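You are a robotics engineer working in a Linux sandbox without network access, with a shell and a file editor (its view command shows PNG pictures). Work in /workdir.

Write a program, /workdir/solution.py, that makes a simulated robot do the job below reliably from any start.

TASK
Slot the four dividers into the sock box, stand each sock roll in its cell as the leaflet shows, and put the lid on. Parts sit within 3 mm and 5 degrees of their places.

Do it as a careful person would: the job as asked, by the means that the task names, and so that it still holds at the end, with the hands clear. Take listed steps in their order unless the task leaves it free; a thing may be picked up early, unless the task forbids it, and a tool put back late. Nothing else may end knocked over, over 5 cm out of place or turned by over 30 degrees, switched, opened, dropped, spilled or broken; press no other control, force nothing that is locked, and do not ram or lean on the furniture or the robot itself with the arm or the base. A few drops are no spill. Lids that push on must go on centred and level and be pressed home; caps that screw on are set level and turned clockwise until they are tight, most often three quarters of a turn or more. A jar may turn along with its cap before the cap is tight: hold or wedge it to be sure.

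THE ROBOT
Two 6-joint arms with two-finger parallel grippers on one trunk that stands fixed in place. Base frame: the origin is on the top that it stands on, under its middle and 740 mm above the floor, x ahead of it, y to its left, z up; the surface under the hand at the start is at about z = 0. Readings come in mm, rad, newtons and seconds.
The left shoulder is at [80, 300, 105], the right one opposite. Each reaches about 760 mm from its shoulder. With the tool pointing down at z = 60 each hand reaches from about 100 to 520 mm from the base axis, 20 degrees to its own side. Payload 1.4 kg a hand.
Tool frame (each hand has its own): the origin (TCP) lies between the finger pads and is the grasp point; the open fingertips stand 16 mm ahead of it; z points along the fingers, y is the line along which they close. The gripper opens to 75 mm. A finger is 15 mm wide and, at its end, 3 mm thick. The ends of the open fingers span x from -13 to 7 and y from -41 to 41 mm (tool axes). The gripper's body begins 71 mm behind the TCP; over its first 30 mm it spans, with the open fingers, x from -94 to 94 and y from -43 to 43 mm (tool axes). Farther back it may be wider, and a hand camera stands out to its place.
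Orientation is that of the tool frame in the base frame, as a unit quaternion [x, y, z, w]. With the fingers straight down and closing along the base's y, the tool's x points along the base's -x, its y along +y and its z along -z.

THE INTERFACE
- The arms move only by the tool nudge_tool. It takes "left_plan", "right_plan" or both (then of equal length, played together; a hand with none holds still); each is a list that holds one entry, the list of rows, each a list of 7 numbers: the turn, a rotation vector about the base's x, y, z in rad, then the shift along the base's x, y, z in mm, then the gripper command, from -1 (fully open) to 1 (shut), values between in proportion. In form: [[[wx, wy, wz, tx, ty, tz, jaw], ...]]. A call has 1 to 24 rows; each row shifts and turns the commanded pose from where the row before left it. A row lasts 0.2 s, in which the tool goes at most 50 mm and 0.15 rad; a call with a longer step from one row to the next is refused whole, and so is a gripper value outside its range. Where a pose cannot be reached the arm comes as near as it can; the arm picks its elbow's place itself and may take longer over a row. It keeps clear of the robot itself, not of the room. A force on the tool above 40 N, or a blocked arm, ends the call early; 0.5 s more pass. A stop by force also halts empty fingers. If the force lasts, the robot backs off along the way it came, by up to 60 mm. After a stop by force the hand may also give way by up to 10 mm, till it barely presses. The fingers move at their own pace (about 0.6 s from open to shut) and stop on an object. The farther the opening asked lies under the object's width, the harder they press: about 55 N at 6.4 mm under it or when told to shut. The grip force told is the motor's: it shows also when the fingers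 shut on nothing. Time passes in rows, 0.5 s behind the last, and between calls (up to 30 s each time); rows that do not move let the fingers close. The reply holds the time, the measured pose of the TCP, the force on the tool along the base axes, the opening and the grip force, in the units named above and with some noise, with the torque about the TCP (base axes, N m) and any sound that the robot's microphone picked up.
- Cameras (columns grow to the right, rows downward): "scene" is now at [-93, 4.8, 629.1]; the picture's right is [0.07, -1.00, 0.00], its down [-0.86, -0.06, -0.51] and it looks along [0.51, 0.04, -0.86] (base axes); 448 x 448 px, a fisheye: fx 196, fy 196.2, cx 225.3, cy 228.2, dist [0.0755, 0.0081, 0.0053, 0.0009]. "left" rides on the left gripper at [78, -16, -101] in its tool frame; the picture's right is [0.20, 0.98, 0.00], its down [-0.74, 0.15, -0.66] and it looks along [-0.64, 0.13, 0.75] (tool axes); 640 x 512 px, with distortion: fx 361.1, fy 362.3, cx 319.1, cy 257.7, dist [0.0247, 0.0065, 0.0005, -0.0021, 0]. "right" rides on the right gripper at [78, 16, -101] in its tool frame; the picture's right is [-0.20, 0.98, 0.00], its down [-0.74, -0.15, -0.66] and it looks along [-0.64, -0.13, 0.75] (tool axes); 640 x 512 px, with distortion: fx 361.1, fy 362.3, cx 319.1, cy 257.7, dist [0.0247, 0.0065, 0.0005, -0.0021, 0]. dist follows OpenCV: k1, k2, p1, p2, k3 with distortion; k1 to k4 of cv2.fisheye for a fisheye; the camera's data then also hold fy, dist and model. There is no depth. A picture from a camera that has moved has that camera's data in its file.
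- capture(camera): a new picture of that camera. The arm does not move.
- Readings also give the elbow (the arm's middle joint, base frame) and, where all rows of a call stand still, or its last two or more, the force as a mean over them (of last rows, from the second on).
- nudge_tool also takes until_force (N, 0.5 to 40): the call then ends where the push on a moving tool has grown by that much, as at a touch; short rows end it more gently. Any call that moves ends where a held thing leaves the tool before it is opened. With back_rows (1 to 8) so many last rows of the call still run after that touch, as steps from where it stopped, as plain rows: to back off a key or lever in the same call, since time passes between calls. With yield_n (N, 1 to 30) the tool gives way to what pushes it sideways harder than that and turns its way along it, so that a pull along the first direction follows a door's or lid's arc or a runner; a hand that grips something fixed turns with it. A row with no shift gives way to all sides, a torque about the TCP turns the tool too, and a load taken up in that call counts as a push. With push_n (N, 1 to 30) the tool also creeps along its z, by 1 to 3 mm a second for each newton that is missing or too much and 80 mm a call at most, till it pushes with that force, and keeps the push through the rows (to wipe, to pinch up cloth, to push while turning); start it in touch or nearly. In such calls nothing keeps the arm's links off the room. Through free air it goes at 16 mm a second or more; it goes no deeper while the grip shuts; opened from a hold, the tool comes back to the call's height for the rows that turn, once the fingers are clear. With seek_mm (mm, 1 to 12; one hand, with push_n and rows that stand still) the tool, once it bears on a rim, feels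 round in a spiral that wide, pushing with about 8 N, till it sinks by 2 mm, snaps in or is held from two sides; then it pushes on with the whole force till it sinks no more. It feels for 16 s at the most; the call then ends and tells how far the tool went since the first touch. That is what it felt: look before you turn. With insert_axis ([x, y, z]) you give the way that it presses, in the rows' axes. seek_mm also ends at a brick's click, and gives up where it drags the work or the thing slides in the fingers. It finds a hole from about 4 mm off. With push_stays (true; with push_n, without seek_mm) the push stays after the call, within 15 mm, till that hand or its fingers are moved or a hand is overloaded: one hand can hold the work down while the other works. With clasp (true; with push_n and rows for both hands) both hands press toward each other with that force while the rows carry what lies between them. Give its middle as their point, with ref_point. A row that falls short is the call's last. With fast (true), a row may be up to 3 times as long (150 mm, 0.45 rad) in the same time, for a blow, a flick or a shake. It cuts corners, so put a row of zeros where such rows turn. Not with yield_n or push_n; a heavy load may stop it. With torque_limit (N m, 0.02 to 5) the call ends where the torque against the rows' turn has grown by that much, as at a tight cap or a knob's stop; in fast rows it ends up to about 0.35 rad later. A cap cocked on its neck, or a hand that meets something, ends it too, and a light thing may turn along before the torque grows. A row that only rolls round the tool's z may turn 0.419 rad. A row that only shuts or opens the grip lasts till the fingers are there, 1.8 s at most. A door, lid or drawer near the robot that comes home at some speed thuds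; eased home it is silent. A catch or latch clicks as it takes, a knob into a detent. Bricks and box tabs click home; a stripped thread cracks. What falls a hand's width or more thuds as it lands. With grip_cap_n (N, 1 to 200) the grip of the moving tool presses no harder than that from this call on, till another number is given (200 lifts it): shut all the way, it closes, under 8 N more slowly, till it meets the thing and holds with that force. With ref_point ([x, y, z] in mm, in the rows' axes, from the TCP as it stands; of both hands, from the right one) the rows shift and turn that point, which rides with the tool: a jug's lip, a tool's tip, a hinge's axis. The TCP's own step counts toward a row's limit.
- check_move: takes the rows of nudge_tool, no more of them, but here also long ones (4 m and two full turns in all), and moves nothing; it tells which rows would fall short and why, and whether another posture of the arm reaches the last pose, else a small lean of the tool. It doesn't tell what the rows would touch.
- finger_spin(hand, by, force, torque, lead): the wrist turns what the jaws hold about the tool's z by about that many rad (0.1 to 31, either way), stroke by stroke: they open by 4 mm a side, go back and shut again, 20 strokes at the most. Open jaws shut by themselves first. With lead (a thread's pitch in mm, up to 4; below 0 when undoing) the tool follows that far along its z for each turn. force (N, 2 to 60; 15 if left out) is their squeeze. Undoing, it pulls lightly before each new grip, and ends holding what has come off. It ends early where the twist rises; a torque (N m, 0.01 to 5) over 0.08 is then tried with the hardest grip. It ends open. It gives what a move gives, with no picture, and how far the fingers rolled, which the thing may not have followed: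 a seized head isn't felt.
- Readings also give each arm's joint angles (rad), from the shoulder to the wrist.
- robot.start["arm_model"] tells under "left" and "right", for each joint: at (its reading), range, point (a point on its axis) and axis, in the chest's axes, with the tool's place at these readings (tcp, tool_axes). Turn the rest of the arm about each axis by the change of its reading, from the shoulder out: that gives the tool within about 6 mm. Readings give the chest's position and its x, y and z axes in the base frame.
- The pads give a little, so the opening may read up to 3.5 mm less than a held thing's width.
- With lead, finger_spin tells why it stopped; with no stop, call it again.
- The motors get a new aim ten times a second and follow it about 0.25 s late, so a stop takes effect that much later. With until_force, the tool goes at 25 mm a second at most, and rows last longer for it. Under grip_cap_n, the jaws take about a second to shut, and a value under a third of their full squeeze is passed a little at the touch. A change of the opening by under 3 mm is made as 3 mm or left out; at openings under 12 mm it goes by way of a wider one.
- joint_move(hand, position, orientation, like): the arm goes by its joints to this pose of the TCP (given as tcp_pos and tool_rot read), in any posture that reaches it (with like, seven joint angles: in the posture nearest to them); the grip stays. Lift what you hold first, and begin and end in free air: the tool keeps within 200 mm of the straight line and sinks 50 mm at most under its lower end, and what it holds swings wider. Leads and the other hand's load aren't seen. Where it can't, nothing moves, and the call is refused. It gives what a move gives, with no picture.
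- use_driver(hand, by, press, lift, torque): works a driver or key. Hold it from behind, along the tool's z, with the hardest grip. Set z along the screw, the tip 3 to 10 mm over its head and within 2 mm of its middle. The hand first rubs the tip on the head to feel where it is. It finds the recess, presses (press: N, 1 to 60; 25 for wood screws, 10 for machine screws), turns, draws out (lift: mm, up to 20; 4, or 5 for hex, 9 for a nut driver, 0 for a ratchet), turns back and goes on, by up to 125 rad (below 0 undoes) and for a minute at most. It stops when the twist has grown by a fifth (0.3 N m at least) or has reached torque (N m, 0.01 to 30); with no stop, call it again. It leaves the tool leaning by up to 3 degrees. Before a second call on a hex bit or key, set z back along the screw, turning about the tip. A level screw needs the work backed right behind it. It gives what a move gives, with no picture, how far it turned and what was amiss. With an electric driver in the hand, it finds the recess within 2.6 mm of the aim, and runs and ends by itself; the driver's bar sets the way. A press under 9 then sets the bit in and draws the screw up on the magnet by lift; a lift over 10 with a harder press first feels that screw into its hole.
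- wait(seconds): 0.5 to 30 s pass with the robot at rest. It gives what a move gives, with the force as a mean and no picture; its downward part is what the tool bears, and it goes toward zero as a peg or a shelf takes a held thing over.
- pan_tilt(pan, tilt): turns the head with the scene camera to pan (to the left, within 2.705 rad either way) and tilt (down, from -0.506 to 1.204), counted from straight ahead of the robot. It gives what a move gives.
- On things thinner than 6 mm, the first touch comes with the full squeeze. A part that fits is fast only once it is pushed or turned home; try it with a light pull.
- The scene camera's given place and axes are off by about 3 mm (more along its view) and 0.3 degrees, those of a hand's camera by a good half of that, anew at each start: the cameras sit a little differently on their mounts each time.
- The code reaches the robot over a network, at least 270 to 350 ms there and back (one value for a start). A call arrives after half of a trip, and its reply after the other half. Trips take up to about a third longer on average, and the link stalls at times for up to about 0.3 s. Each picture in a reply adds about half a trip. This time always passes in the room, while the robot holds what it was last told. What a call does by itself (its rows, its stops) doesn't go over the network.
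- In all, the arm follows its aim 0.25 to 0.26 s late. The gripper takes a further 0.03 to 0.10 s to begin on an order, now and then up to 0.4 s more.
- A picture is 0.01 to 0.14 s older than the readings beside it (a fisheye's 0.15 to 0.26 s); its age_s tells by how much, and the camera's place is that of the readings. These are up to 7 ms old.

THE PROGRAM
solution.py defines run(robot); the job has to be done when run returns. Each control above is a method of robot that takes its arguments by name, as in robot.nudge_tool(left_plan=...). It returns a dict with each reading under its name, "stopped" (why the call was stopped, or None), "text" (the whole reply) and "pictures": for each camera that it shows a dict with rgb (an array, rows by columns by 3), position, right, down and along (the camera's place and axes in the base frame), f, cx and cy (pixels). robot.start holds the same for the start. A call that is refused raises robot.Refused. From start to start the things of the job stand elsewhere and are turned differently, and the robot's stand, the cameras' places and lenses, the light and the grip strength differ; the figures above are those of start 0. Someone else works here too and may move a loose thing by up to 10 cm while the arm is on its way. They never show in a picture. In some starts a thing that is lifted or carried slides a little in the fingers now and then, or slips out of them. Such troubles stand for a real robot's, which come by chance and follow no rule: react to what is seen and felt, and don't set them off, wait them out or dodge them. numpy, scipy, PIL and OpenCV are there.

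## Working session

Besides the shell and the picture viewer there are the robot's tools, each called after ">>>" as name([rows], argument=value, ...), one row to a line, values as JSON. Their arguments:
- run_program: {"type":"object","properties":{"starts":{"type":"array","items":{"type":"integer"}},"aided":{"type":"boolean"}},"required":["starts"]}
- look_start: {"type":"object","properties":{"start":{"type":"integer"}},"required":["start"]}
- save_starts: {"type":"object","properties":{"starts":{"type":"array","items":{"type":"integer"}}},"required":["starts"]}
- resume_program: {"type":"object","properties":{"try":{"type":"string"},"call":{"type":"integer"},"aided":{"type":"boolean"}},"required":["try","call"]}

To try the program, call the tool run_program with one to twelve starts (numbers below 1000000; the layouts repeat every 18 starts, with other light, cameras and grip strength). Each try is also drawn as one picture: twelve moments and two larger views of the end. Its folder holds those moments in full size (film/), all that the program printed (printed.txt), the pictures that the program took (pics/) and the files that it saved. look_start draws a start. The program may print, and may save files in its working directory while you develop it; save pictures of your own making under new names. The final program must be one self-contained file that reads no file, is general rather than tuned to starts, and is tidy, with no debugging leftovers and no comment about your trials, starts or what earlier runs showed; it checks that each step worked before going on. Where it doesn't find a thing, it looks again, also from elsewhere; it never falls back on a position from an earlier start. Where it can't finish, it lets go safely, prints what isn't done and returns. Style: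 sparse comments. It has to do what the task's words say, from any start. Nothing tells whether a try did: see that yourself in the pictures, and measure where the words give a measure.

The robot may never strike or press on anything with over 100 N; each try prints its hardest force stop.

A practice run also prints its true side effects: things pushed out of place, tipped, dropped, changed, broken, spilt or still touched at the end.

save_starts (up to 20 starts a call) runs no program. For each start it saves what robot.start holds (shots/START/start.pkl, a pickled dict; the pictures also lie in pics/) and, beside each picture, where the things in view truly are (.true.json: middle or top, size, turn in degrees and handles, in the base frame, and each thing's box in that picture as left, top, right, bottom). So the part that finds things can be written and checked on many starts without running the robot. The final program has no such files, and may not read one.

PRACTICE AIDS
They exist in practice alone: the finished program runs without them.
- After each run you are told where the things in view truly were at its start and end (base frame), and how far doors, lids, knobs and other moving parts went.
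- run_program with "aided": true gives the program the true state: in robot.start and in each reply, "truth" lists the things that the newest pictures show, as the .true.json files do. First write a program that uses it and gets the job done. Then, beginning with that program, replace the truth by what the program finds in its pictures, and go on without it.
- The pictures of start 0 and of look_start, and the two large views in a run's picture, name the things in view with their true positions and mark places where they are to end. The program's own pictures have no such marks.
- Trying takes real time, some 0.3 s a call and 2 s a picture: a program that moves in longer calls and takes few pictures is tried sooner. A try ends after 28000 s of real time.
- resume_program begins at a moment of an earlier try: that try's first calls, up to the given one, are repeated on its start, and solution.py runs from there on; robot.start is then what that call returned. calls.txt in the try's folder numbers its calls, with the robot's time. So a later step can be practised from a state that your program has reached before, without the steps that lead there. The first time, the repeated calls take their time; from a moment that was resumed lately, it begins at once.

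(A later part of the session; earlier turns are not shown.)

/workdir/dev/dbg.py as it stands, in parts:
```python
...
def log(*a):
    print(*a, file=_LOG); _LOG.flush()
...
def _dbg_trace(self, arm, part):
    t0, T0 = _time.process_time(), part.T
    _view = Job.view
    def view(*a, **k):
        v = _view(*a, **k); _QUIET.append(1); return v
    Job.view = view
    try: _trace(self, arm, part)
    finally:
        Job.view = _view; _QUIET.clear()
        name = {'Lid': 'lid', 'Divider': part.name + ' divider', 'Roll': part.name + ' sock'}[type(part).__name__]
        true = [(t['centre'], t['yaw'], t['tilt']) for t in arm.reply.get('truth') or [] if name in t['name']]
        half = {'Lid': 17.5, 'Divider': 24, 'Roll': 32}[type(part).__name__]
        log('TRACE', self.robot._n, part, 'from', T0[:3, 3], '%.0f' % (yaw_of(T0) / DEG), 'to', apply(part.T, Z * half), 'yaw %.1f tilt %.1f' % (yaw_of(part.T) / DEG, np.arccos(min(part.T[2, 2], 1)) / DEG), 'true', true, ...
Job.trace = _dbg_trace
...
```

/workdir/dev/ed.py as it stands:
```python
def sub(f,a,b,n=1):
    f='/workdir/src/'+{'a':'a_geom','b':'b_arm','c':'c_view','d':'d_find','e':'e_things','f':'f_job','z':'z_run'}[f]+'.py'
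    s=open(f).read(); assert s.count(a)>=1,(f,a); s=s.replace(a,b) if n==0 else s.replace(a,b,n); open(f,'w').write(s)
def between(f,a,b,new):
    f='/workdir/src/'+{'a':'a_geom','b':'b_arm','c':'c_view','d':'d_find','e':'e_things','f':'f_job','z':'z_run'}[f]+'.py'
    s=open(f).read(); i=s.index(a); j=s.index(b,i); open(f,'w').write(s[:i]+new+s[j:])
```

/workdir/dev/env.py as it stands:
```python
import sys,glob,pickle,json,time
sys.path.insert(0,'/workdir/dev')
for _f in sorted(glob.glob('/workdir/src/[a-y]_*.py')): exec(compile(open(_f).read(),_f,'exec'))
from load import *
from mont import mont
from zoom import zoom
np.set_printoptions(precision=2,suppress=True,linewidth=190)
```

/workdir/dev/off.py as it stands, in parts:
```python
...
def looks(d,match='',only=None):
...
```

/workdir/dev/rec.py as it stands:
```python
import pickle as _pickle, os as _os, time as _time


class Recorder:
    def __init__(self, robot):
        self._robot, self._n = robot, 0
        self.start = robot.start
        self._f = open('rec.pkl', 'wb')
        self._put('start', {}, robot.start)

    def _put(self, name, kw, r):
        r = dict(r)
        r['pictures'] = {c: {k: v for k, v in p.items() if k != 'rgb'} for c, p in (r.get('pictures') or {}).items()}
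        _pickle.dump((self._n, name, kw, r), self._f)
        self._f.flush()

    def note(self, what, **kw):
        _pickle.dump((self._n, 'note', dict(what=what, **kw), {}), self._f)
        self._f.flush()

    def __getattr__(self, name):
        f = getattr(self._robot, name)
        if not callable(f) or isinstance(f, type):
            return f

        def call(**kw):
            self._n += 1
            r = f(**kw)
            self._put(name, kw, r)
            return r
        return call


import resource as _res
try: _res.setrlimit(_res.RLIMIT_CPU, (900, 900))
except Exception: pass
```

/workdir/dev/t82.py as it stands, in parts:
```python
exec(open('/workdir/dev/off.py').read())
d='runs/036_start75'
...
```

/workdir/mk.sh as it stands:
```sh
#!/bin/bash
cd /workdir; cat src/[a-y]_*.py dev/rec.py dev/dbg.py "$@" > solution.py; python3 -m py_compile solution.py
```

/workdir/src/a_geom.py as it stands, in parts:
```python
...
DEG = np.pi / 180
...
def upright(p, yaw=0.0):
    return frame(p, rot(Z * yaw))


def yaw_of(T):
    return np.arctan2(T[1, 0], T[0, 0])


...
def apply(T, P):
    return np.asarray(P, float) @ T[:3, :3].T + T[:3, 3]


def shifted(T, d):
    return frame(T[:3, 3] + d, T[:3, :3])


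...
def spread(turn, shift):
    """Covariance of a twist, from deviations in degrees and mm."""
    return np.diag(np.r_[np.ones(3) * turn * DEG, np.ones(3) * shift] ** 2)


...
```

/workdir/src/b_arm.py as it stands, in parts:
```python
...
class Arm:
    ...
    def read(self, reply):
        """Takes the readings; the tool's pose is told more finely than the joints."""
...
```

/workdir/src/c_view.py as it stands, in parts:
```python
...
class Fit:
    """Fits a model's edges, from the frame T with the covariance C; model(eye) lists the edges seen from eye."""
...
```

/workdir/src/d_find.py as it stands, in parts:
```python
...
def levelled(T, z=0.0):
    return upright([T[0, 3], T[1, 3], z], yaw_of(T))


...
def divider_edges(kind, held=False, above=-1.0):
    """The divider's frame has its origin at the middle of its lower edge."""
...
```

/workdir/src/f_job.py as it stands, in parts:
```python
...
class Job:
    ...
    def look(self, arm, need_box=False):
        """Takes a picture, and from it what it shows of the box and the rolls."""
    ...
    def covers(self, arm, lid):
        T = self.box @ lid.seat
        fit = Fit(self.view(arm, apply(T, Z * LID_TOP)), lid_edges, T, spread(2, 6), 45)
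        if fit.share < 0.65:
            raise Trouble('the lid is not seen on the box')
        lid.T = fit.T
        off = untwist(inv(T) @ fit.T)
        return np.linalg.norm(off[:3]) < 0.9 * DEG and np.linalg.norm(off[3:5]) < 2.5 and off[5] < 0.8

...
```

```bash
cd /workdir && grep -h "DROP\|TRACE\|CHECK " runs/040_*/log.txt | cut -c1-200; grep -v "glide" runs/040_start112/log.txt | sed -n 14,50p | cut -c1-200
```

```text
DROP 41 box lid cover:1482 w 26.4 step 0 [329.   83.2  84. ]
CHECK 85 box lid True [-0.  -0.7 -0.6] [ 0.   0.1 -0.1]
DROP 33 box lid cover:1476 w 0.0 step 17 [332.9 283.4 110. ]
TRACE 42 box lid from [332.8 283.4   6. ] -0 to [352.7 298.6  99.6] yaw -2.4 tilt 0.2 true [([345.0, 295.0, 98.0], 87.0, 0)] cpu 5.1
CHECK 89 box lid True [ 0.7 -0.1  0.3] [ 0.1 -0.2 -0.2]
DROP 37 box lid cover:1476 w 0.0 step 20 [331.3 185.2 110.4]
TRACE 46 box lid from [331.4 185.1   6. ] -0 to [318.6 227.7  99. ] yaw -6.9 tilt 0.1 true [([313.0, 223.0, 98.0], -97.0, 0)] cpu 5.1
CHECK 89 box lid True [ 0.2 -1.7  0.2] [-0.3 -0.  -0.2]
DROP 37 box lid cover:1482 w 26.2 step 2 [333.2 273.3  83.6]
CHECK 82 box lid False [-2.6  1.3 -0.5] [-0.1  0.1  0.4]
CHECK 133 box lid False [1.8 1.5 3.2] [ 0.1 -1.6  0.1]
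CHECK 181 box lid False [-1.2  2.4  0.1] [ 0.1 -0.1  0.2]
CHECK 228 box lid True [-0.7  1.8 -0.4] [ 0.2 -0.1 -0.1]
DROP 41 box lid cover:1482 w 25.5 step 0 [326.9 183.6  85.4]
CHECK 82 box lid True [-0.  -0.5  0.1] [ 0.1  0.1 -0.2]
DROP 42 box lid cover:1482 w 26.0 step 0 [331.9 278.6  86.2]
CHECK 88 box lid True [-0.4 -0.4 -0.3] [-0.2  0.1  0.1]
DROP 45 box lid cover:1483 w 26.9 step 1 [327.3 181.6  79.8]
CHECK 87 box lid True [1.4 0.1 0.1] [-0.1 -0.2 -0.3]
DROP 32 box lid cover:1476 w 0.0 step 31 [336.9 283.  110.3]
TRACE 41 box lid from [337. 283.   6.] 0 to [337.  283.   23.5] yaw 0.2 tilt 0.0 true [([370.0, 317.0, 96.0], -90.0, 3)] cpu 5.4
TRACE 50 box lid from [337. 283.   6.] 0 to [380.5 319.   98.5] yaw 0.1 tilt 2.8 true [([370.0, 317.0, 96.0], -90.0, 3)] cpu 4.8
CHECK 100 box lid True [ 1.6 -0.7  0.2] [0.3 0.3 0.2]
     settle take:1220/grasp:1228 calls 0 from [-0.  -0.1  0.   0.2  0.8  0. ] to [-0.  -0.1  0.   0.2  0.8  0. ] F [-11.4  -9.7  -1.4]
     settle take:1220/grasp:1230 calls 3 from [-0.1 -0.5  0.3 -3.1 -1.2 -1.1] to [-0.1  0.  -0.1  0.5 -0.5 -0.1] F [-4.7 -3.3 -2.1]
 31 left  cover:1477                     box ok hits 115 share 0.75 strain  1.6 moved [-1.   0.9 -0.8] tcp [320.6 275.6 137.3] w 27.1 rolls 3
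     fit cover:1477: hits 128 share 0.79 strain 0.4 d [-0.3  0.2 -0.2 -0.3 -0.3  1. ] sd [0.1 0.1 0.2 0.5 0.4 0.1]
 33 left  cover:1479                     box ok hits  74 share 0.57 strain  0.5 moved [ 0.2 -0.2 -0.1] tcp [322.3 274.1 130.6] w 27.1 rolls 3
 35 left  cover:1481                     box -- hits   0 share 0.00 strain  0.0 moved [ 0.1 -0.1  0.1] tcp [322.8 274.6 116.9] w 27.1 rolls 3
     fit cover:1481: hits 131 share 0.81 strain 0.1 d [-0.  -0.  -0.  -0.2  0.2 -0. ] sd [0.1 0.1 0.2 0.5 0.4 0.1]
DROP 37 box lid cover:1482 w 26.2 step 2 [333.2 273.3  83.6]
TROUBLE 37 Trouble('forced drop') attempt:1572/assemble:1537/cover:1482/settle:407/follow:370
 47 left  cover:1477                     box ok hits 110 share 0.71 strain  0.8 moved [-0.5 -0.1 -0.3] tcp [322.4 273.2 138.3] w 26.2 rolls 3
     fit cover:1477: hits 115 share 0.68 strain 12.5 d [ 0.1  2.2 -0.  -3.3 -0.6 -5.2] sd [0.1 0.1 0.3 0.7 0.5 0.1]
 49 left  cover:1479                     box ok hits  97 share 0.63 strain  1.0 moved [-0.1 -0.5 -0.2] tcp [325.8 273.8 138.8] w 26.2 rolls 3
 51 left  cover:1481                     box -- hits   0 share 0.00 strain  0.0 moved [0.1 0.  0.2] tcp [326.8 274.4 124.3] w 26.2 rolls 3
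     fit cover:1481: hits 127 share 0.76 strain 4.2 d [ 0.  -0.2 -0.1 -1.9  0.1 -0.1] sd [0.  0.1 0.2 0.6 0.4 0.1]
     settle cover:1482 calls 8 from [-0.  -0.1  0.1  0.5  0.3  6.1] to [ 0.1  0.   0.  -0.   0.8 -0.6] F [-3.4  2.6 -4.5]
     sink cover:1483 left 2.5 F [ 3.3 -0.8  0.9]
     sink cover:1486 left -4.4 F [-14.9  -0.9  27.6]
 82 left  covers:1492                     moved [0.3 0.1 0.3] tcp [240.4 291.4 212.7] w 75.0 rolls 3
     fit covers:1492: hits 250 share 0.93 strain 0.3 d [-0.1  0.1  0.4 -2.5  1.3 -0.5] sd [0.1 0.  0.1 0.1 0.1 0.1]
CHECK 82 box lid False [-2.6  1.3 -0.5] [-0.1  0.1  0.4]
     choose left box lid [328.3 275.5  74.5] cost 22 [-2.8  1.6 33.3] (yaw -29 lean 15) (yaw -30 lean 15) t 0.2
     settle grasp:1228 calls 3 from [ 0.9  1.2 -0.4  5.1 -2.6  0.5] to [ 0.4  0.3 -0.3  1.3 -0.5 -0.4] F [-0.8  3.1  0.4]
     settle grasp:1230 calls 5 from [ 0.6  0.9 -0.1  4.6 -2.6 -1.4] to [-0.  -0.1  0.1  0.6 -0.6 -0.1] F [-1.3 -0.1 -3.3]
100 left  cover:1477                     box ok hits  96 share 0.87 strain  5.6 moved [ 2.3 -0.6  0.1] tcp [331.5 274.9 141.7] w 26.8 rolls 3
     fit cover:1477: hits 97 share 0.85 strain 1.0 d [ 0.4 -0.2 -0.1 -0.7 -0.3  0.2] sd [0.1 0.1 0.1 0.3 0.3 0.1]
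102 left  cover:1479                     box ok hits  87 share 0.82 strain  0.4 moved [0.1 0.2 0.1] tcp [333.9 275.8 139.1] w 26.8 rolls 3
104 left  cover:1481                     box -- hits   0 share 0.00 strain  0.0 moved [-0.3  0.  -0. ] tcp [333.1 275.1 123.2] w 26.8 rolls 3
     fit cover:1481: hits 100 share 0.87 strain 0.1 d [ 0.1 -0.   0.1 -0.1 -0.3 -0. ] sd [0.1 0.1 0.2 0.3 0.3 0.1]
     settle cover:1482 calls 8 from [ 0.5  0.7 -0.   4.2 -0.7  4.7] to [-0.1 -0.1 -0.   0.4  0.1  0.8] F [-3.6 -1.6 -5.2]
     sink cover:1483 left 4.0 F [ 0.8  0.3 11.1]
     sink cover:1486 left 0.4 F [-1.1  0.7 23.3]
133 left  covers:1492                     moved [-0.9  0.1 -0.2] tcp [234.9 272.  212.9] w 74.8 rolls 3
     fit covers:1492: hits 274 share 0.94 strain 1.1 d [ 0.1 -1.6  0.1  1.8  1.5  3.2] sd [0.1 0.  0.1 0.1 0.1 0.1]
CHECK 133 box lid False [1.8 1.5 3.2] [ 0.1 -1.6  0.1]
     choose left box lid [332.6 275.7  78.2] cost 21 [-2.8  0.  33.6] (yaw 0 lean 12) (yaw 0 lean 10) t 0.2
     settle grasp:1228 calls 1 from [-0.1  0.8  0.1  3.1  0.4  0.5] to [-0.1 -0.1  0.2 -0.3 -0.4 -0.4] F [-1.5 -0.1 -0.7]
     settle grasp:1230 calls 1 from [ 0.   0.9  0.   3.8 -0.6  1.6] to [ 0.1  0.1 -0.2  0.2 -0.3 -0.3] F [ 1.7 -0.6  2.5]
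```

```bash
cd /workdir && python3 - <<'E'
exec(open('dev/ed.py').read())
sub('f',"np.linalg.norm(off[3:5]) < 2.5 and","np.linalg.norm(off[3:5]) < 5 and")
E
echo "{'steps':[0,1,2,3],'drops':[0,1,2,3]}" > dev/opt.txt; ./mk.sh dev/r1.py
```

```text
(no output)
```

>>> run_program(starts=[118,119,120,121,122,123], aided=true)

```text
start 118: the program ran to its end; ended at 237 s after 91 calls; force stops 0; side effects: none; picture: runs/041_start118/film.png
truly, at the start (base frame, mm): long divider middle [330.0, 601.0, 24.0], turned -84.0 degrees; short divider middle [194.0, 590.0, 32.0], turned -90.0 degrees; long divider middle [296.0, 590.0, 32.0], turned -90.0 degrees; short divider middle [228.0, 590.0, 32.0], turned -90.0 degrees; black sock roll middle [172.0, 91.0, 32.0], turned 50.0 degrees; grey sock roll middle [272.0, -90.0, 32.0], turned 95.0 degrees; white sock roll middle [435.0, -2.0, 32.0], turned 104.0 degrees; blue sock roll middle [200.0, -3.0, 32.0], turned -44.0 degrees; green sock roll middle [348.0, -252.0, 32.0], turned 132.0 degrees; teal sock roll middle [332.0, 36.0, 32.0], turned 160.0 degrees; red sock roll middle [497.0, 181.0, 32.0], turned -23.0 degrees; yellow sock roll middle [474.0, -131.0, 32.0], turned -42.0 degrees; pink sock roll middle [63.0, -155.0, 32.0], turned 103.0 degrees; sock box lid middle [536.0, 694.0, 18.0], turned 162.0 degrees; sock box middle [325.0, 280.0, 40.0], turned -90.0 degrees; leaflet middle [675.0, 229.0, 133.0], turned -88.0 degrees
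truly, at the end (base frame, mm): long divider middle [347.0, 610.0, 2.0], turned -81.0 degrees; short divider middle [194.0, 590.0, 32.0], turned -90.0 degrees; long divider middle [382.0, 464.0, 5.0], turned 179.0 degrees; short divider middle [226.0, 590.0, 32.0], turned -90.0 degrees; black sock roll middle [172.0, 91.0, 32.0], turned 50.0 degrees; grey sock roll middle [272.0, -90.0, 32.0], turned 95.0 degrees; white sock roll middle [435.0, -2.0, 32.0], turned 104.0 degrees; blue sock roll middle [200.0, -3.0, 32.0], turned -44.0 degrees; green sock roll middle [348.0, -252.0, 32.0], turned 132.0 degrees; teal sock roll middle [332.0, 36.0, 32.0], turned 160.0 degrees; red sock roll middle [497.0, 181.0, 32.0], turned -23.0 degrees; yellow sock roll middle [474.0, -131.0, 32.0], turned -42.0 degrees; pink sock roll middle [63.0, -155.0, 32.0], turned 103.0 degrees; sock box lid middle [536.0, 694.0, 18.0], turned 162.0 degrees
Setback: forced drop
Setback: the long divider has slipped out and is not seen
Setback: the long divider has slipped out and is not seen
Setback: the long divider is not in the fingers
Setback: the long divider has slipped out and is not seen
Setback: the long divider has slipped out and is not seen
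GIVEN UP 0
checked 0 calls 91

start 119: the program ran to its end; ended at 773 s after 367 calls; force stops 0; side effects: none; picture: runs/041_start119/film.png
truly, at the start (base frame, mm): long divider middle [346.0, 539.0, 24.0], turned -84.0 degrees; short divider middle [194.0, 540.0, 32.0], turned -90.0 degrees; long divider middle [296.0, 540.0, 32.0], turned -90.0 degrees; short divider middle [228.0, 540.0, 32.0], turned -90.0 degrees; black sock roll middle [185.0, 2.0, 32.0], turned 30.0 degrees; grey sock roll middle [143.0, 143.0, 32.0], turned 52.0 degrees; white sock roll middle [492.0, 205.0, 32.0], turned 101.0 degrees; blue sock roll middle [276.0, 24.0, 32.0], turned -54.0 degrees; green sock roll middle [426.0, -205.0, 32.0], turned 54.0 degrees; teal sock roll middle [264.0, -136.0, 32.0], turned 127.0 degrees; red sock roll middle [127.0, -218.0, 32.0], turned -57.0 degrees; yellow sock roll middle [86.0, -90.0, 32.0], turned -78.0 degrees; pink sock roll middle [425.0, -120.0, 32.0], turned 94.0 degrees; sock box lid middle [524.0, 545.0, 18.0], turned 85.0 degrees; sock box middle [325.0, 230.0, 40.0], turned -90.0 degrees; leaflet middle [659.0, 146.0, 133.0], turned -90.0 degrees
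truly, at the end (base frame, mm): long divider middle [288.0, 230.0, 30.0], turned 90.0 degrees; short divider middle [325.0, 186.0, 30.0], turned 180.0 degrees; long divider middle [362.0, 230.0, 30.0], turned 90.0 degrees; short divider middle [326.0, 274.0, 30.0], turned 180.0 degrees; black sock roll middle [185.0, 2.0, 32.0], turned 30.0 degrees; grey sock roll middle [143.0, 143.0, 32.0], turned 52.0 degrees; white sock roll middle [492.0, 205.0, 32.0], turned 101.0 degrees; blue sock roll middle [276.0, 24.0, 32.0], turned -54.0 degrees; green sock roll middle [426.0, -205.0, 32.0], turned 54.0 degrees; teal sock roll middle [264.0, -136.0, 32.0], turned 127.0 degrees; red sock roll middle [127.0, -218.0, 32.0], turned -57.0 degrees; yellow sock roll middle [86.0, -90.0, 32.0], turned -78.0 degrees; pink sock roll middle [425.0, -120.0, 32.0], turned 94.0 degrees; sock box lid middle [524.0, 545.0, 18.0], turned 85.0 degrees
Setback: forced drop
Setback: forced drop
Setback: the short divider is not where it was
Setback: forced drop
Setback: forced drop
checked 4 calls 367

start 120: the program ran to its end; ended at 608 s after 278 calls; force stops 0; side effects: none; picture: runs/041_start120/film.png
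truly, at the start (base frame, mm): long divider middle [262.0, 490.0, 32.0], turned -90.0 degrees; short divider middle [194.0, 490.0, 32.0], turned -90.0 degrees; long divider middle [157.0, 491.0, 24.0], turned -92.0 degrees; short divider middle [228.0, 490.0, 32.0], turned -90.0 degrees; black sock roll middle [293.0, -5.0, 32.0], turned 154.0 degrees; grey sock roll middle [362.0, -195.0, 32.0], turned -162.0 degrees; white sock roll middle [464.0, 2.0, 32.0], turned 94.0 degrees; blue sock roll middle [386.0, -300.0, 32.0], turned -34.0 degrees; green sock roll middle [521.0, -259.0, 32.0], turned -139.0 degrees; teal sock roll middle [246.0, -116.0, 32.0], turned 81.0 degrees; red sock roll middle [498.0, 267.0, 32.0], turned 111.0 degrees; yellow sock roll middle [329.0, -96.0, 32.0], turned -103.0 degrees; pink sock roll middle [494.0, -117.0, 32.0], turned -122.0 degrees; sock box lid middle [590.0, 507.0, 18.0], turned 84.0 degrees; sock box middle [325.0, 180.0, 40.0], turned -90.0 degrees; leaflet middle [674.0, 120.0, 133.0], turned -90.0 degrees
truly, at the end (base frame, mm): long divider middle [396.0, 298.0, 36.0], turned 131.0 degrees; short divider middle [384.0, 366.0, 69.0], turned -145.0 degrees; long divider middle [451.0, 347.0, 39.0], turned 131.0 degrees; short divider middle [251.0, 487.0, 26.0], turned -90.0 degrees; black sock roll middle [293.0, -5.0, 32.0], turned 154.0 degrees; grey sock roll middle [362.0, -195.0, 32.0], turned -162.0 degrees; white sock roll middle [464.0, 2.0, 32.0], turned 94.0 degrees; blue sock roll middle [386.0, -300.0, 32.0], turned -34.0 degrees; green sock roll middle [521.0, -259.0, 32.0], turned -139.0 degrees; teal sock roll middle [246.0, -116.0, 32.0], turned 81.0 degrees; red sock roll middle [570.0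, 369.0, 32.0], turned -64.0 degrees; yellow sock roll middle [329.0, -96.0, 32.0], turned -103.0 degrees; pink sock roll middle [494.0, -117.0, 32.0], turned -122.0 degrees; sock box lid middle [606.0, 526.0, 18.0], turned 83.0 degrees
Setback: forced drop
Setback: forced drop
Setback: forced drop
Setback: left arm stopped: stopped in row 10 (left hand): the held thing left the tool; the commanded pose is now the measured one
Setback: the short divider has slipped out and is not seen
Setback: the box is not where it was
Setback: the box is not where it was
Setback: the box is not where it was
GIVEN UP 2
checked 2 calls 278

start 121: the program ran to its end; ended at 880 s after 403 calls; force stops 2, the hardest at 53 N; side effects: none; picture: runs/041_start121/film.png
truly, at the start (base frame, mm): long divider middle [138.0, 542.0, 24.0], turned -95.0 degrees; short divider middle [194.0, 590.0, 32.0], turned -90.0 degrees; long divider middle [334.0, 623.0, 24.0], turned -84.0 degrees; short divider middle [228.0, 590.0, 32.0], turned -90.0 degrees; black sock roll middle [237.0, -58.0, 32.0], turned -150.0 degrees; grey sock roll middle [111.0, -71.0, 32.0], turned 86.0 degrees; white sock roll middle [446.0, 74.0, 32.0], turned -89.0 degrees; blue sock roll middle [360.0, -131.0, 32.0], turned 72.0 degrees; green sock roll middle [581.0, -108.0, 32.0], turned -8.0 degrees; teal sock roll middle [212.0, 85.0, 32.0], turned 91.0 degrees; red sock roll middle [492.0, 152.0, 32.0], turned 2.0 degrees; yellow sock roll middle [328.0, 50.0, 32.0], turned 86.0 degrees; pink sock roll middle [490.0, -241.0, 32.0], turned 104.0 degrees; sock box lid middle [578.0, 638.0, 18.0], turned -139.0 degrees; sock box middle [325.0, 280.0, 40.0], turned -90.0 degrees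; leaflet middle [648.0, 196.0, 133.0], turned -91.0 degrees
truly, at the end (base frame, mm): long divider middle [275.0, 283.0, 65.0], turned 75.0 degrees; short divider middle [194.0, 590.0, 32.0], turned -90.0 degrees; long divider middle [290.0, 280.0, 30.0], turned 90.0 degrees; short divider middle [228.0, 590.0, 32.0], turned -90.0 degrees; black sock roll middle [237.0, -58.0, 32.0], turned -150.0 degrees; grey sock roll middle [111.0, -71.0, 32.0], turned 86.0 degrees; white sock roll middle [446.0, 74.0, 32.0], turned -89.0 degrees; blue sock roll middle [360.0, -131.0, 32.0], turned 72.0 degrees; green sock roll middle [581.0, -108.0, 32.0], turned -8.0 degrees; teal sock roll middle [212.0, 85.0, 32.0], turned 91.0 degrees; red sock roll middle [492.0, 152.0, 32.0], turned 2.0 degrees; yellow sock roll middle [328.0, 50.0, 32.0], turned 86.0 degrees; pink sock roll middle [490.0, -241.0, 32.0], turned 104.0 degrees; sock box lid middle [578.0, 638.0, 18.0], turned -139.0 degrees
Setback: forced drop
Setback: forced drop
Setback: the long divider is not in the fingers
Setback: left arm stopped: stopped in row 5 (left hand): the force on the tool passed its limit at 51 N (the readings are from after the stop); the commanded pose is now the measured one
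Setback: left arm stopped: stopped in row 5 (left hand): the force on the tool passed its limit at 53 N (the readings are from after the stop); the commanded pose is now the measured one
Setback: the long divider is not in the fingers
Setback: the long divider does not go into its place
GIVEN UP 1
checked 1 calls 403

start 122: the program ran to its end; ended at 849 s after 391 calls; force stops 1, the hardest at 48 N; side effects: none; picture: runs/041_start122/film.png
truly, at the start (base frame, mm): long divider middle [262.0, 540.0, 32.0], turned -90.0 degrees; short divider middle [194.0, 540.0, 32.0], turned -90.0 degrees; long divider middle [304.0, 535.0, 32.0], turned -85.0 degrees; short divider middle [228.0, 540.0, 32.0], turned -90.0 degrees; black sock roll middle [76.0, -110.0, 32.0], turned -137.0 degrees; grey sock roll middle [108.0, 81.0, 32.0], turned 9.0 degrees; white sock roll middle [369.0, -121.0, 32.0], turned 33.0 degrees; blue sock roll middle [201.0, 4.0, 32.0], turned -144.0 degrees; green sock roll middle [487.0, -216.0, 32.0], turned -130.0 degrees; teal sock roll middle [387.0, -12.0, 32.0], turned -133.0 degrees; red sock roll middle [503.0, 192.0, 32.0], turned -5.0 degrees; yellow sock roll middle [204.0, -86.0, 32.0], turned -48.0 degrees; pink sock roll middle [482.0, 115.0, 32.0], turned 87.0 degrees; sock box lid middle [517.0, 628.0, 18.0], turned 34.0 degrees; sock box middle [325.0, 230.0, 40.0], turned -90.0 degrees; leaflet middle [660.0, 157.0, 133.0], turned -87.0 degrees
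truly, at the end (base frame, mm): long divider middle [362.0, 230.0, 30.0], turned 90.0 degrees; short divider middle [325.0, 186.0, 30.0], turned 180.0 degrees; long divider middle [287.0, 230.0, 30.0], turned 90.0 degrees; short divider middle [325.0, 274.0, 30.0], turned -180.0 degrees; black sock roll middle [76.0, -110.0, 32.0], turned -137.0 degrees; grey sock roll middle [108.0, 81.0, 32.0], turned 9.0 degrees; white sock roll middle [369.0, -121.0, 32.0], turned 33.0 degrees; blue sock roll middle [201.0, 4.0, 32.0], turned -144.0 degrees; green sock roll middle [487.0, -216.0, 32.0], turned -130.0 degrees; teal sock roll middle [387.0, -12.0, 32.0], turned -133.0 degrees; red sock roll middle [503.0, 192.0, 32.0], turned -5.0 degrees; yellow sock roll middle [204.0, -86.0, 32.0], turned -48.0 degrees; pink sock roll middle [482.0, 115.0, 32.0], turned 87.0 degrees; sock box lid middle [517.0, 628.0, 18.0], turned 34.0 degrees
Setback: forced drop
Setback: forced drop
Setback: the long divider is not in the fingers
Setback: left arm stopped: stopped in row 4 (left hand): the force on the tool passed its limit at 48 N (the readings are from after the stop); the commanded pose is now the measured one
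Setback: forced drop
Setback: forced drop
checked 4 calls 391

start 123: the program ran to its end; ended at 493 s after 216 calls; force stops 0; side effects: none; picture: runs/041_start123/film.png
truly, at the start (base frame, mm): long divider middle [157.0, 405.0, 24.0], turned -86.0 degrees; short divider middle [194.0, 390.0, 32.0], turned -90.0 degrees; long divider middle [336.0, 369.0, 24.0], turned -91.0 degrees; short divider middle [228.0, 390.0, 32.0], turned -90.0 degrees; black sock roll middle [296.0, -205.0, 32.0], turned -151.0 degrees; grey sock roll middle [606.0, -298.0, 32.0], turned 142.0 degrees; white sock roll middle [316.0, -321.0, 32.0], turned 142.0 degrees; blue sock roll middle [460.0, -338.0, 32.0], turned 119.0 degrees; green sock roll middle [460.0, -131.0, 32.0], turned 101.0 degrees; teal sock roll middle [243.0, -108.0, 32.0], turned 99.0 degrees; red sock roll middle [503.0, 113.0, 32.0], turned 26.0 degrees; yellow sock roll middle [26.0, -136.0, 32.0], turned 26.0 degrees; pink sock roll middle [159.0, 70.0, 32.0], turned 161.0 degrees; sock box lid middle [527.0, 430.0, 18.0], turned 100.0 degrees; sock box middle [325.0, 80.0, 40.0], turned -90.0 degrees; leaflet middle [674.0, 20.0, 133.0], turned -90.0 degrees
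truly, at the end (base frame, mm): long divider middle [300.0, 326.0, 38.0], turned -170.0 degrees; short divider middle [194.0, 390.0, 32.0], turned -90.0 degrees; long divider middle [362.0, 81.0, 30.0], turned 90.0 degrees; short divider middle [228.0, 390.0, 32.0], turned -90.0 degrees; black sock roll middle [296.0, -205.0, 32.0], turned -151.0 degrees; grey sock roll middle [606.0, -298.0, 32.0], turned 142.0 degrees; white sock roll middle [316.0, -321.0, 32.0], turned 142.0 degrees; blue sock roll middle [460.0, -338.0, 32.0], turned 119.0 degrees; green sock roll middle [460.0, -131.0, 32.0], turned 101.0 degrees; teal sock roll middle [243.0, -108.0, 32.0], turned 99.0 degrees; red sock roll middle [503.0, 113.0, 32.0], turned 26.0 degrees; yellow sock roll middle [26.0, -136.0, 32.0], turned 26.0 degrees; pink sock roll middle [159.0, 70.0, 32.0], turned 161.0 degrees; sock box lid middle [527.0, 430.0, 18.0], turned 100.0 degrees
Setback: forced drop
Setback: forced drop
Setback: the long divider has slipped out and is not seen
Setback: the long divider was not found
Setback: the long divider was not found
Setback: the long divider was not found
Setback: the long divider was not found
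GIVEN UP 1
checked 1 calls 216
```

```bash
cd /workdir && for s in 118 119 120 121 122 123; do echo "== $s"; grep -h "DROP\|TRACE\|CHECK \|TROUBLE" runs/041_start$s/log.txt | grep -v "forced drop" | head -16| sed 's/(the readings.*//; s/attempt:[0-9]*.//; s/divider //' | cut -c1-190; done
```

```text
== 118
DROP 33 long slot:1351 w 0.0 step 8 [357.7 390.3 117. ]
TRACE 42 long from [357.6 390.3   6. ] -39 to [357.6 390.3  30. ] yaw -39.1 tilt 0.0 true [([347.0, 610.0, 2.0], -81.0, 90), ([382.0, 464.0, 5.0], 179.0, 96)] cpu 2.9
TROUBLE 42 Trouble('the long has slipped out and is not seen') assemble:1540/trace:1522
TRACE 51 long from [357.6 390.3   6. ] -39 to [357.6 390.3  30. ] yaw -39.1 tilt 0.0 true [([347.0, 610.0, 2.0], -81.0, 90), ([382.0, 464.0, 5.0], 179.0, 96)] cpu 3.4
TROUBLE 51 Trouble('the long has slipped out and is not seen') assemble:1540/trace:1522
TRACE 60 long from [357.6 390.3   6. ] -39 to [360.2 403.4 120.7] yaw -37.9 tilt 9.0 true [([347.0, 610.0, 2.0], -81.0, 90), ([382.0, 464.0, 5.0], 179.0, 96)] cpu 2.8
TROUBLE 69 Trouble('the long is not in the fingers') assemble:1547/grasp:1234
TRACE 78 long from [361.8 400.   97. ] -38 to [360.2 403.4 120.7] yaw -37.9 tilt 9.0 true [([347.0, 610.0, 2.0], -81.0, 90), ([382.0, 464.0, 5.0], 179.0, 96)] cpu 3.0
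TROUBLE 78 Trouble('the long has slipped out and is not seen') assemble:1540/trace:1522
TRACE 87 long from [361.8 400.   97. ] -38 to [360.2 403.4 120.7] yaw -37.9 tilt 9.0 true [([347.0, 610.0, 2.0], -81.0, 90), ([382.0, 464.0, 5.0], 179.0, 96)] cpu 2.9
TROUBLE 87 Trouble('the long has slipped out and is not seen') assemble:1540/trace:1522
== 119
DROP 41 long slot:1362 w 0.0 step 3 [369.4 243.3  69.5]
TRACE 50 long from [369.4 243.3   6. ] -75 to [371.1 242.6  29.6] yaw -75.0 tilt 0.3 true [([346.0, 539.0, 24.0], -84.0, 0), ([362.0, 230.0, 30.0], 105.0, 0)] cpu 3.5
CHECK 107 long True [-0.  -0.   0.7] [ 0.  0. -0.]
DROP 122 long slot:1349/lift:1258 w 0.0 step 8 [297.2 234.9 115.3]
TRACE 131 long from [297.3 234.9   6. ] -106 to [297.1 241.2  30.8] yaw -106.3 tilt 0.6 true [([289.0, 229.0, 30.0], 74.0, 0), ([362.0, 231.0, 30.0], 90.0, 0)] cpu 3.1
CHECK 187 long True [-0.  -0.   0.6] [ 0.  -0.1  0. ]
TROUBLE 189 Trouble('the short is not where it was') assemble:1534/take:1218/locate:1200
DROP 227 short slot:1368 w 0.0 step 1 [333.7 197.6  36.5]
TRACE 237 short from [333.6 197.7   6. ] 0 to [332.5 200.2  31.7] yaw 0.3 tilt 1.0 true [([325.0, 187.0, 30.0], -180.0, 0), ([228.0, 540.0, 32.0], -90.0, 0)] cpu 2.4
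CHECK 290 short True [0. 0. 0.] [-0.  -0.1 -0. ]
DROP 310 short slot:1360 w 0.0 step 3 [333.5 286.5  84.5]
TRACE 319 short from [333.5 286.5   6. ] -15 to [331.4 285.4  77.4] yaw -15.2 tilt 1.3 true [([325.0, 186.0, 30.0], 180.0, 0), ([323.0, 273.0, 77.0], 165.0, 1)] cpu 2.6
CHECK 363 short True [0.  0.1 0.2] [-0.  -0.2 -0. ]
== 120
DROP 35 long slot:1349/lift:1259 w 0.0 step 1 [156.8 500.7  85.8]
TRACE 42 long from [156.8 499.9   6. ] 88 to [161.2 500.1  25.2] yaw 88.4 tilt 1.0 true [([262.0, 490.0, 32.0], -90.0, 0), ([159.0, 489.0, 24.0], -91.0, 0)] cpu 3.0
CHECK 88 long True [-0.1  0.   0.6] [ 0.  0. -0.]
DROP 107 long slot:1360 w 0.0 step 0 [293.4 184.5  86.1]
TRACE 116 long from [293.5 184.5   6. ] -105 to [289.9 181.7  32.3] yaw -104.9 tilt 1.4 true [([287.0, 179.0, 30.0], 75.0, 0), ([362.0, 181.0, 30.0], 90.0, 0)] cpu 3.0
CHECK 174 long True [-0.   0.   0.5] [ 0.  -0.1  0. ]
DROP 196 short slot:1366 w 2.8 step 8 [330.9 141.5  49.5]
TROUBLE 204 Trouble('left arm stopped: stopped in row 10 (left hand): the held thing left the tool; the commanded pose is now the measured one') survey:1032/park:1022/travel:449/follow:370/s
TRACE 213 short from [429.9 469.1   6. ] 39 to [429.9 469.1  30. ] yaw 39.2 tilt 0.0 true [([384.0, 366.0, 69.0], -145.0, 87), ([228.0, 490.0, 32.0], -90.0, 0)] cpu 2.8
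TROUBLE 213 Trouble('the short has slipped out and is not seen') assemble:1540/trace:1522
TROUBLE 240 Trouble('the box is not where it was') assemble:1537/slot:1355/in_hand:1267/look:1097
TROUBLE 265 Trouble('the box is not where it was') assemble:1530/calibrate:1150/view:1141/look:1097
TROUBLE 274 Trouble('the box is not where it was') assemble:1530/calibrate:1150/view:1141/look:1097
== 121
DROP 39 long slot:1360 w 0.0 step 0 [365.8 284.7  75.4]
TRACE 48 long from [365.8 284.7   6. ] -75 to [365.4 283.7  29.6] yaw -75.4 tilt 0.4 true [([362.0, 279.0, 30.0], 105.0, 0), ([334.0, 623.0, 24.0], -84.0, 0)] cpu 3.4
CHECK 106 long True [-0.   0.   1.2] [0. 0. 0.]
DROP 131 long slot:1368 w 0.0 step 3 [290.8 284.5  60.9]
TRACE 141 long from [290.7 284.4   6. ] -90 to [261.7 295.4  56.6] yaw -90.3 tilt 2.6 true [([362.0, 281.0, 30.0], 90.0, 0), ([288.0, 281.0, 30.0], 90.0, 0)] cpu 3.0
TROUBLE 150 Trouble('the long is not in the fingers') assemble:1547/grasp:1234
TRACE 160 long from [262.8 295.3  32.6] -90 to [286.9 290.1  35.1] yaw -90.0 tilt 1.6 true [([362.0, 281.0, 30.0], 90.0, 0), ([288.0, 281.0, 30.0], 90.0, 0)] cpu 3.0
TROUBLE 165 Trouble('left arm stopped: stopped in row 5 (left hand): the force on the tool passed its limit at 51 N 
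TRACE 176 long from [287.6 290.1  11.1] -90 to [283.8 284.3  36. ] yaw -90.2 tilt 0.7 true [([362.0, 281.0, 30.0], 90.0, 0), ([288.0, 281.0, 30.0], 90.0, 0)] cpu 2.9
TROUBLE 182 Trouble('left arm stopped: stopped in row 5 (left hand): the force on the tool passed its limit at 53 N 
TRACE 193 long from [283.5 284.3  12. ] -90 to [356.5 284.6  38.9] yaw -90.1 tilt 2.9 true [([362.0, 281.0, 30.0], 90.0, 0), ([288.0, 280.0, 30.0], 90.0, 0)] cpu 3.0
TROUBLE 207 Trouble('the long is not in the fingers') assemble:1547/grasp:1234
TRACE 217 long from [357.7 284.6  15. ] -90 to [368.8 280.5  25.6] yaw -90.2 tilt 0.6 true [([362.0, 281.0, 30.0], 90.0, 0), ([288.0, 280.0, 30.0], 90.0, 0)] cpu 2.9
TROUBLE 365 Trouble('the long does not go into its place') assemble:1548
== 122
DROP 42 long slot:1363 w 0.0 step 2 [360.4 234.3  71. ]
TRACE 51 long from [360.5 234.3   6. ] -82 to [361.  236.2  29.4] yaw -75.2 tilt 0.3 true [([361.0, 231.0, 30.0], 105.0, 0), ([304.0, 535.0, 32.0], -85.0, 0)] cpu 3.0
CHECK 108 long True [-0.  -0.   0.6] [ 0.  0. -0.]
DROP 130 long slot:1366 w 0.0 step 3 [288.2 235.5  66.7]
TRACE 140 long from [288.3 235.5   6. ] -89 to [263.5 221.   50.7] yaw -89.7 tilt 0.7 true [([362.0, 230.0, 30.0], 90.0, 0), ([288.0, 230.0, 30.0], 90.0, 0)] cpu 3.0
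TROUBLE 150 Trouble('the long is not in the fingers') assemble:1547/grasp:1234
TRACE 160 long from [263.8 221.1  26.7] -90 to [294.  235.4  26.8] yaw -89.8 tilt 6.2 true [([362.0, 230.0, 30.0], 90.0, 0), ([288.0, 230.0, 30.0], 90.0, 0)] cpu 2.8
TROUBLE 165 Trouble('left arm stopped: stopped in row 4 (left hand): the force on the tool passed its limit at 48 N 
TRACE 176 long from [296.6 235.4   2.9] -90 to [286.7 230.8  30.6] yaw -89.7 tilt 0.6 true [([362.0, 230.0, 30.0], 90.0, 0), ([288.0, 231.0, 30.0], 90.0, 0)] cpu 3.1
CHECK 232 long True [-0.  -0.   0.4] [ 0.  0. -0.]
DROP 254 short slot:1363 w 0.0 step 1 [323.6 191.3  69.9]
TRACE 264 short from [323.7 191.1   6. ] 0 to [323.2 191.7  32.2] yaw -0.1 tilt 2.8 true [([325.0, 185.0, 30.0], 180.0, 2), ([228.0, 540.0, 32.0], -90.0, 0)] cpu 2.8
CHECK 316 short True [ 0.   0.  -0.1] [-0.  -0.4 -0. ]
DROP 336 short slot:1360 w 0.0 step 0 [324.  279.8  80.3]
TRACE 345 short from [324.  279.8   6. ] -15 to [322.5 276.4  76.4] yaw -13.5 tilt 2.3 true [([325.0, 186.0, 30.0], 180.0, 0), ([323.0, 271.0, 76.0], 166.0, 3)] cpu 2.7
CHECK 387 short True [-0.   0.   0.6] [-0.   0.3  0. ]
== 123
DROP 46 long slot:1366 w 0.0 step 1 [360.6  79.7  67.3]
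TRACE 56 long from [360.6  79.7   6. ] -90 to [359.5  76.8  31.2] yaw -90.1 tilt 0.8 true [([157.0, 405.0, 24.0], -86.0, 0), ([362.0, 79.0, 30.0], 90.0, 0)] cpu 3.2
CHECK 115 long True [-0.  -0.   0.5] [ 0.   0.1 -0. ]
DROP 155 long slot:1351 w 0.0 step 11 [338.4 294.  100.5]
TRACE 164 long from [338.6 293.9   6. ] -12 to [338.6 293.9  30. ] yaw -12.0 tilt 0.0 true [([300.0, 326.0, 38.0], -170.0, 93), ([362.0, 81.0, 30.0], 90.0, 0)] cpu 2.4
TROUBLE 164 Trouble('the long has slipped out and is not seen') assemble:1540/trace:1522
TROUBLE 177 Trouble('the long was not found') assemble:1533
TROUBLE 190 Trouble('the long was not found') assemble:1533
TROUBLE 201 Trouble('the long was not found') assemble:1533
TROUBLE 212 Trouble('the long was not found') assemble:1533
```

```bash
cd /workdir && cat > dev/t91.py <<'E'
exec(open('/workdir/dev/off.py').read())
import re
for d in sorted(glob.glob('runs/041_*')+glob.glob('runs/038_*')):
    L=open(d+'/log.txt').read()
    first={}
    for n,tag,job,arm in looks(d,'trace'):
        part=[p for p in job.parts if getattr(p,'fallen',0)][0]
        if not np.isclose(part.T[2,3],6): continue
        v=job.look(arm); T=levelled(part.T); rng=np.random.default_rng(0)
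        model=divider_edges(part.name,True); fits=[]
        for z in (4,31,55,80):
            for k in range(8):
                g=shifted(T,Z*z)@upright(rng.normal(0,6,3)*[1,1,0],rng.normal(0,0.08))
                f=Fit(v,model,g,spread([1,2,3],[8,6,2]),30); f2=Fit(v,model,f.T,spread([0.5,1,1],[3,2,1]),10); fits.append(f2)
        fits.sort(key=lambda f:-f.hits)
        true=[(t['centre'],t['yaw'],t['tilt']) for t in job.truth if part.name in t['name'] and np.linalg.norm(np.subtract(t['centre'],T[:3,3])[:2])<60]
        b=fits[0]; o=[f for f in fits if np.linalg.norm((f.T-b.T)[:3,3])>10]
        print(d[-3:],n,part.name,b.hits,'%.2f'%b.share,apply(b.T,Z*24),'yaw %.1f tilt %.1f'%(yaw_of(b.T)/DEG,np.arccos(b.T[2,2])/DEG),true,'| next',o and (o[0].hits,round(o[0].share,2),apply(o[0].T,Z*24)),len(fits)-len(o))
E
python3 dev/t91.py | sed 's/np.[a-z]*64//g'
```

```text
t92 10 long 276 0.97 [365.06 285.31  29.2 ] yaw -75.3 tilt 0.3 [([360.0, 281.0, 30.0], 105.0, 0)] | next ((250), (0.87), array([356.66, 269.44,  49.59])) 8
118 42 long 50 0.17 [335.46 394.37  53.85] yaw -36.5 tilt 0.8 [] | next ((47), (0.16), array([355.12, 402.48,  28.89])) 5
118 51 long 46 0.23 [369.34 402.73 107.43] yaw -25.3 tilt 6.2 [] | next ((42), (0.15), array([348.71, 389.28,  53.59])) 2
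118 60 long 66 0.27 [343.08 391.64  78.84] yaw -25.3 tilt 3.0 [] | next ((63), (0.26), array([355.03, 395.44,  75.86])) 4
119 50 long 258 0.90 [371.28 242.46  29.37] yaw -74.9 tilt 0.3 [([362.0, 230.0, 30.0], 105.0, 0)] | next ((233), (0.81), array([361.29, 226.13,  48.3 ])) 8
119 131 long 230 0.80 [297.43 240.48  30.35] yaw -105.8 tilt 0.4 [([289.0, 229.0, 30.0], 74.0, 0)] | next ((208), (0.73), array([302.56, 260.69,  30.95])) 7
119 237 short 205 0.84 [333.24 198.89  30.42] yaw 0.5 tilt 0.7 [([325.0, 187.0, 30.0], -180.0, 0)] | next ((198), (0.81), array([322.86, 212.83,  43.97])) 8
119 319 short 200 0.89 [331.45 285.33  77.46] yaw -15.1 tilt 1.2 [([323.0, 273.0, 77.0], 165.0, 1)] | next ((168), (0.74), array([344.3 , 269.44,  96.56])) 8
120 42 long 277 0.97 [161.23 500.17  25.27] yaw 88.4 tilt 1.0 [([159.0, 489.0, 24.0], -91.0, 0)] | next ((222), (0.78), array([151.32, 483.58,  49.11])) 8
120 116 long 199 0.70 [296.81 201.39  30.98] yaw -104.7 tilt 1.2 [([287.0, 179.0, 30.0], 75.0, 0)] | next ((197), (0.69), array([281.47, 207.32,  46.93])) 3
120 213 short 64 0.37 [419.07 471.6  104.99] yaw 38.8 tilt 0.9 [] | next ((63), (0.37), array([439.62, 486.94, 104.59])) 1
121 48 long 264 0.92 [365.47 283.62  29.53] yaw -75.3 tilt 0.3 [([362.0, 279.0, 30.0], 105.0, 0)] | next ((243), (0.85), array([355.39, 267.05,  49.17])) 8
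121 141 long 251 0.88 [266.95 291.69  51.4 ] yaw -89.2 tilt 1.3 [([288.0, 281.0, 30.0], 90.0, 0)] | next ((238), (0.83), array([267.53, 271.5 ,  50.78])) 5
122 51 long 275 0.96 [361.02 236.2   29.4 ] yaw -75.2 tilt 0.3 [([361.0, 231.0, 30.0], 105.0, 0)] | next ((238), (0.83), array([349.28, 219.37,  50.79])) 4
122 140 long 246 0.86 [263.3  221.22  50.86] yaw -89.8 tilt 0.8 [([288.0, 230.0, 30.0], 90.0, 0)] | next ((244), (0.85), array([262.38, 247.45,  51.73])) 1
122 264 short 220 0.90 [323.18 191.66  32.11] yaw -0.1 tilt 2.8 [([325.0, 185.0, 30.0], 180.0, 2)] | next ((153), (0.63), array([337.06, 218.76,  54.11])) 8
122 345 short 135 0.70 [322.52 276.33  76.39] yaw -13.4 tilt 2.3 [([323.0, 271.0, 76.0], 166.0, 3)] | next ((81), (0.41), array([312.8 , 295.44,  68.8 ])) 8
123 56 long 269 0.94 [359.49  76.8   31.14] yaw -90.1 tilt 0.8 [([362.0, 79.0, 30.0], 90.0, 0)] | next ((262), (0.92), array([362.49,  86.76,  27.66])) 2
123 164 long 91 0.32 [334.69 299.36  28.14] yaw 0.7 tilt 4.8 [([300.0, 326.0, 38.0], -170.0, 93)] | next ((81), (0.28), array([335.38, 289.25,  52.59])) 8
```

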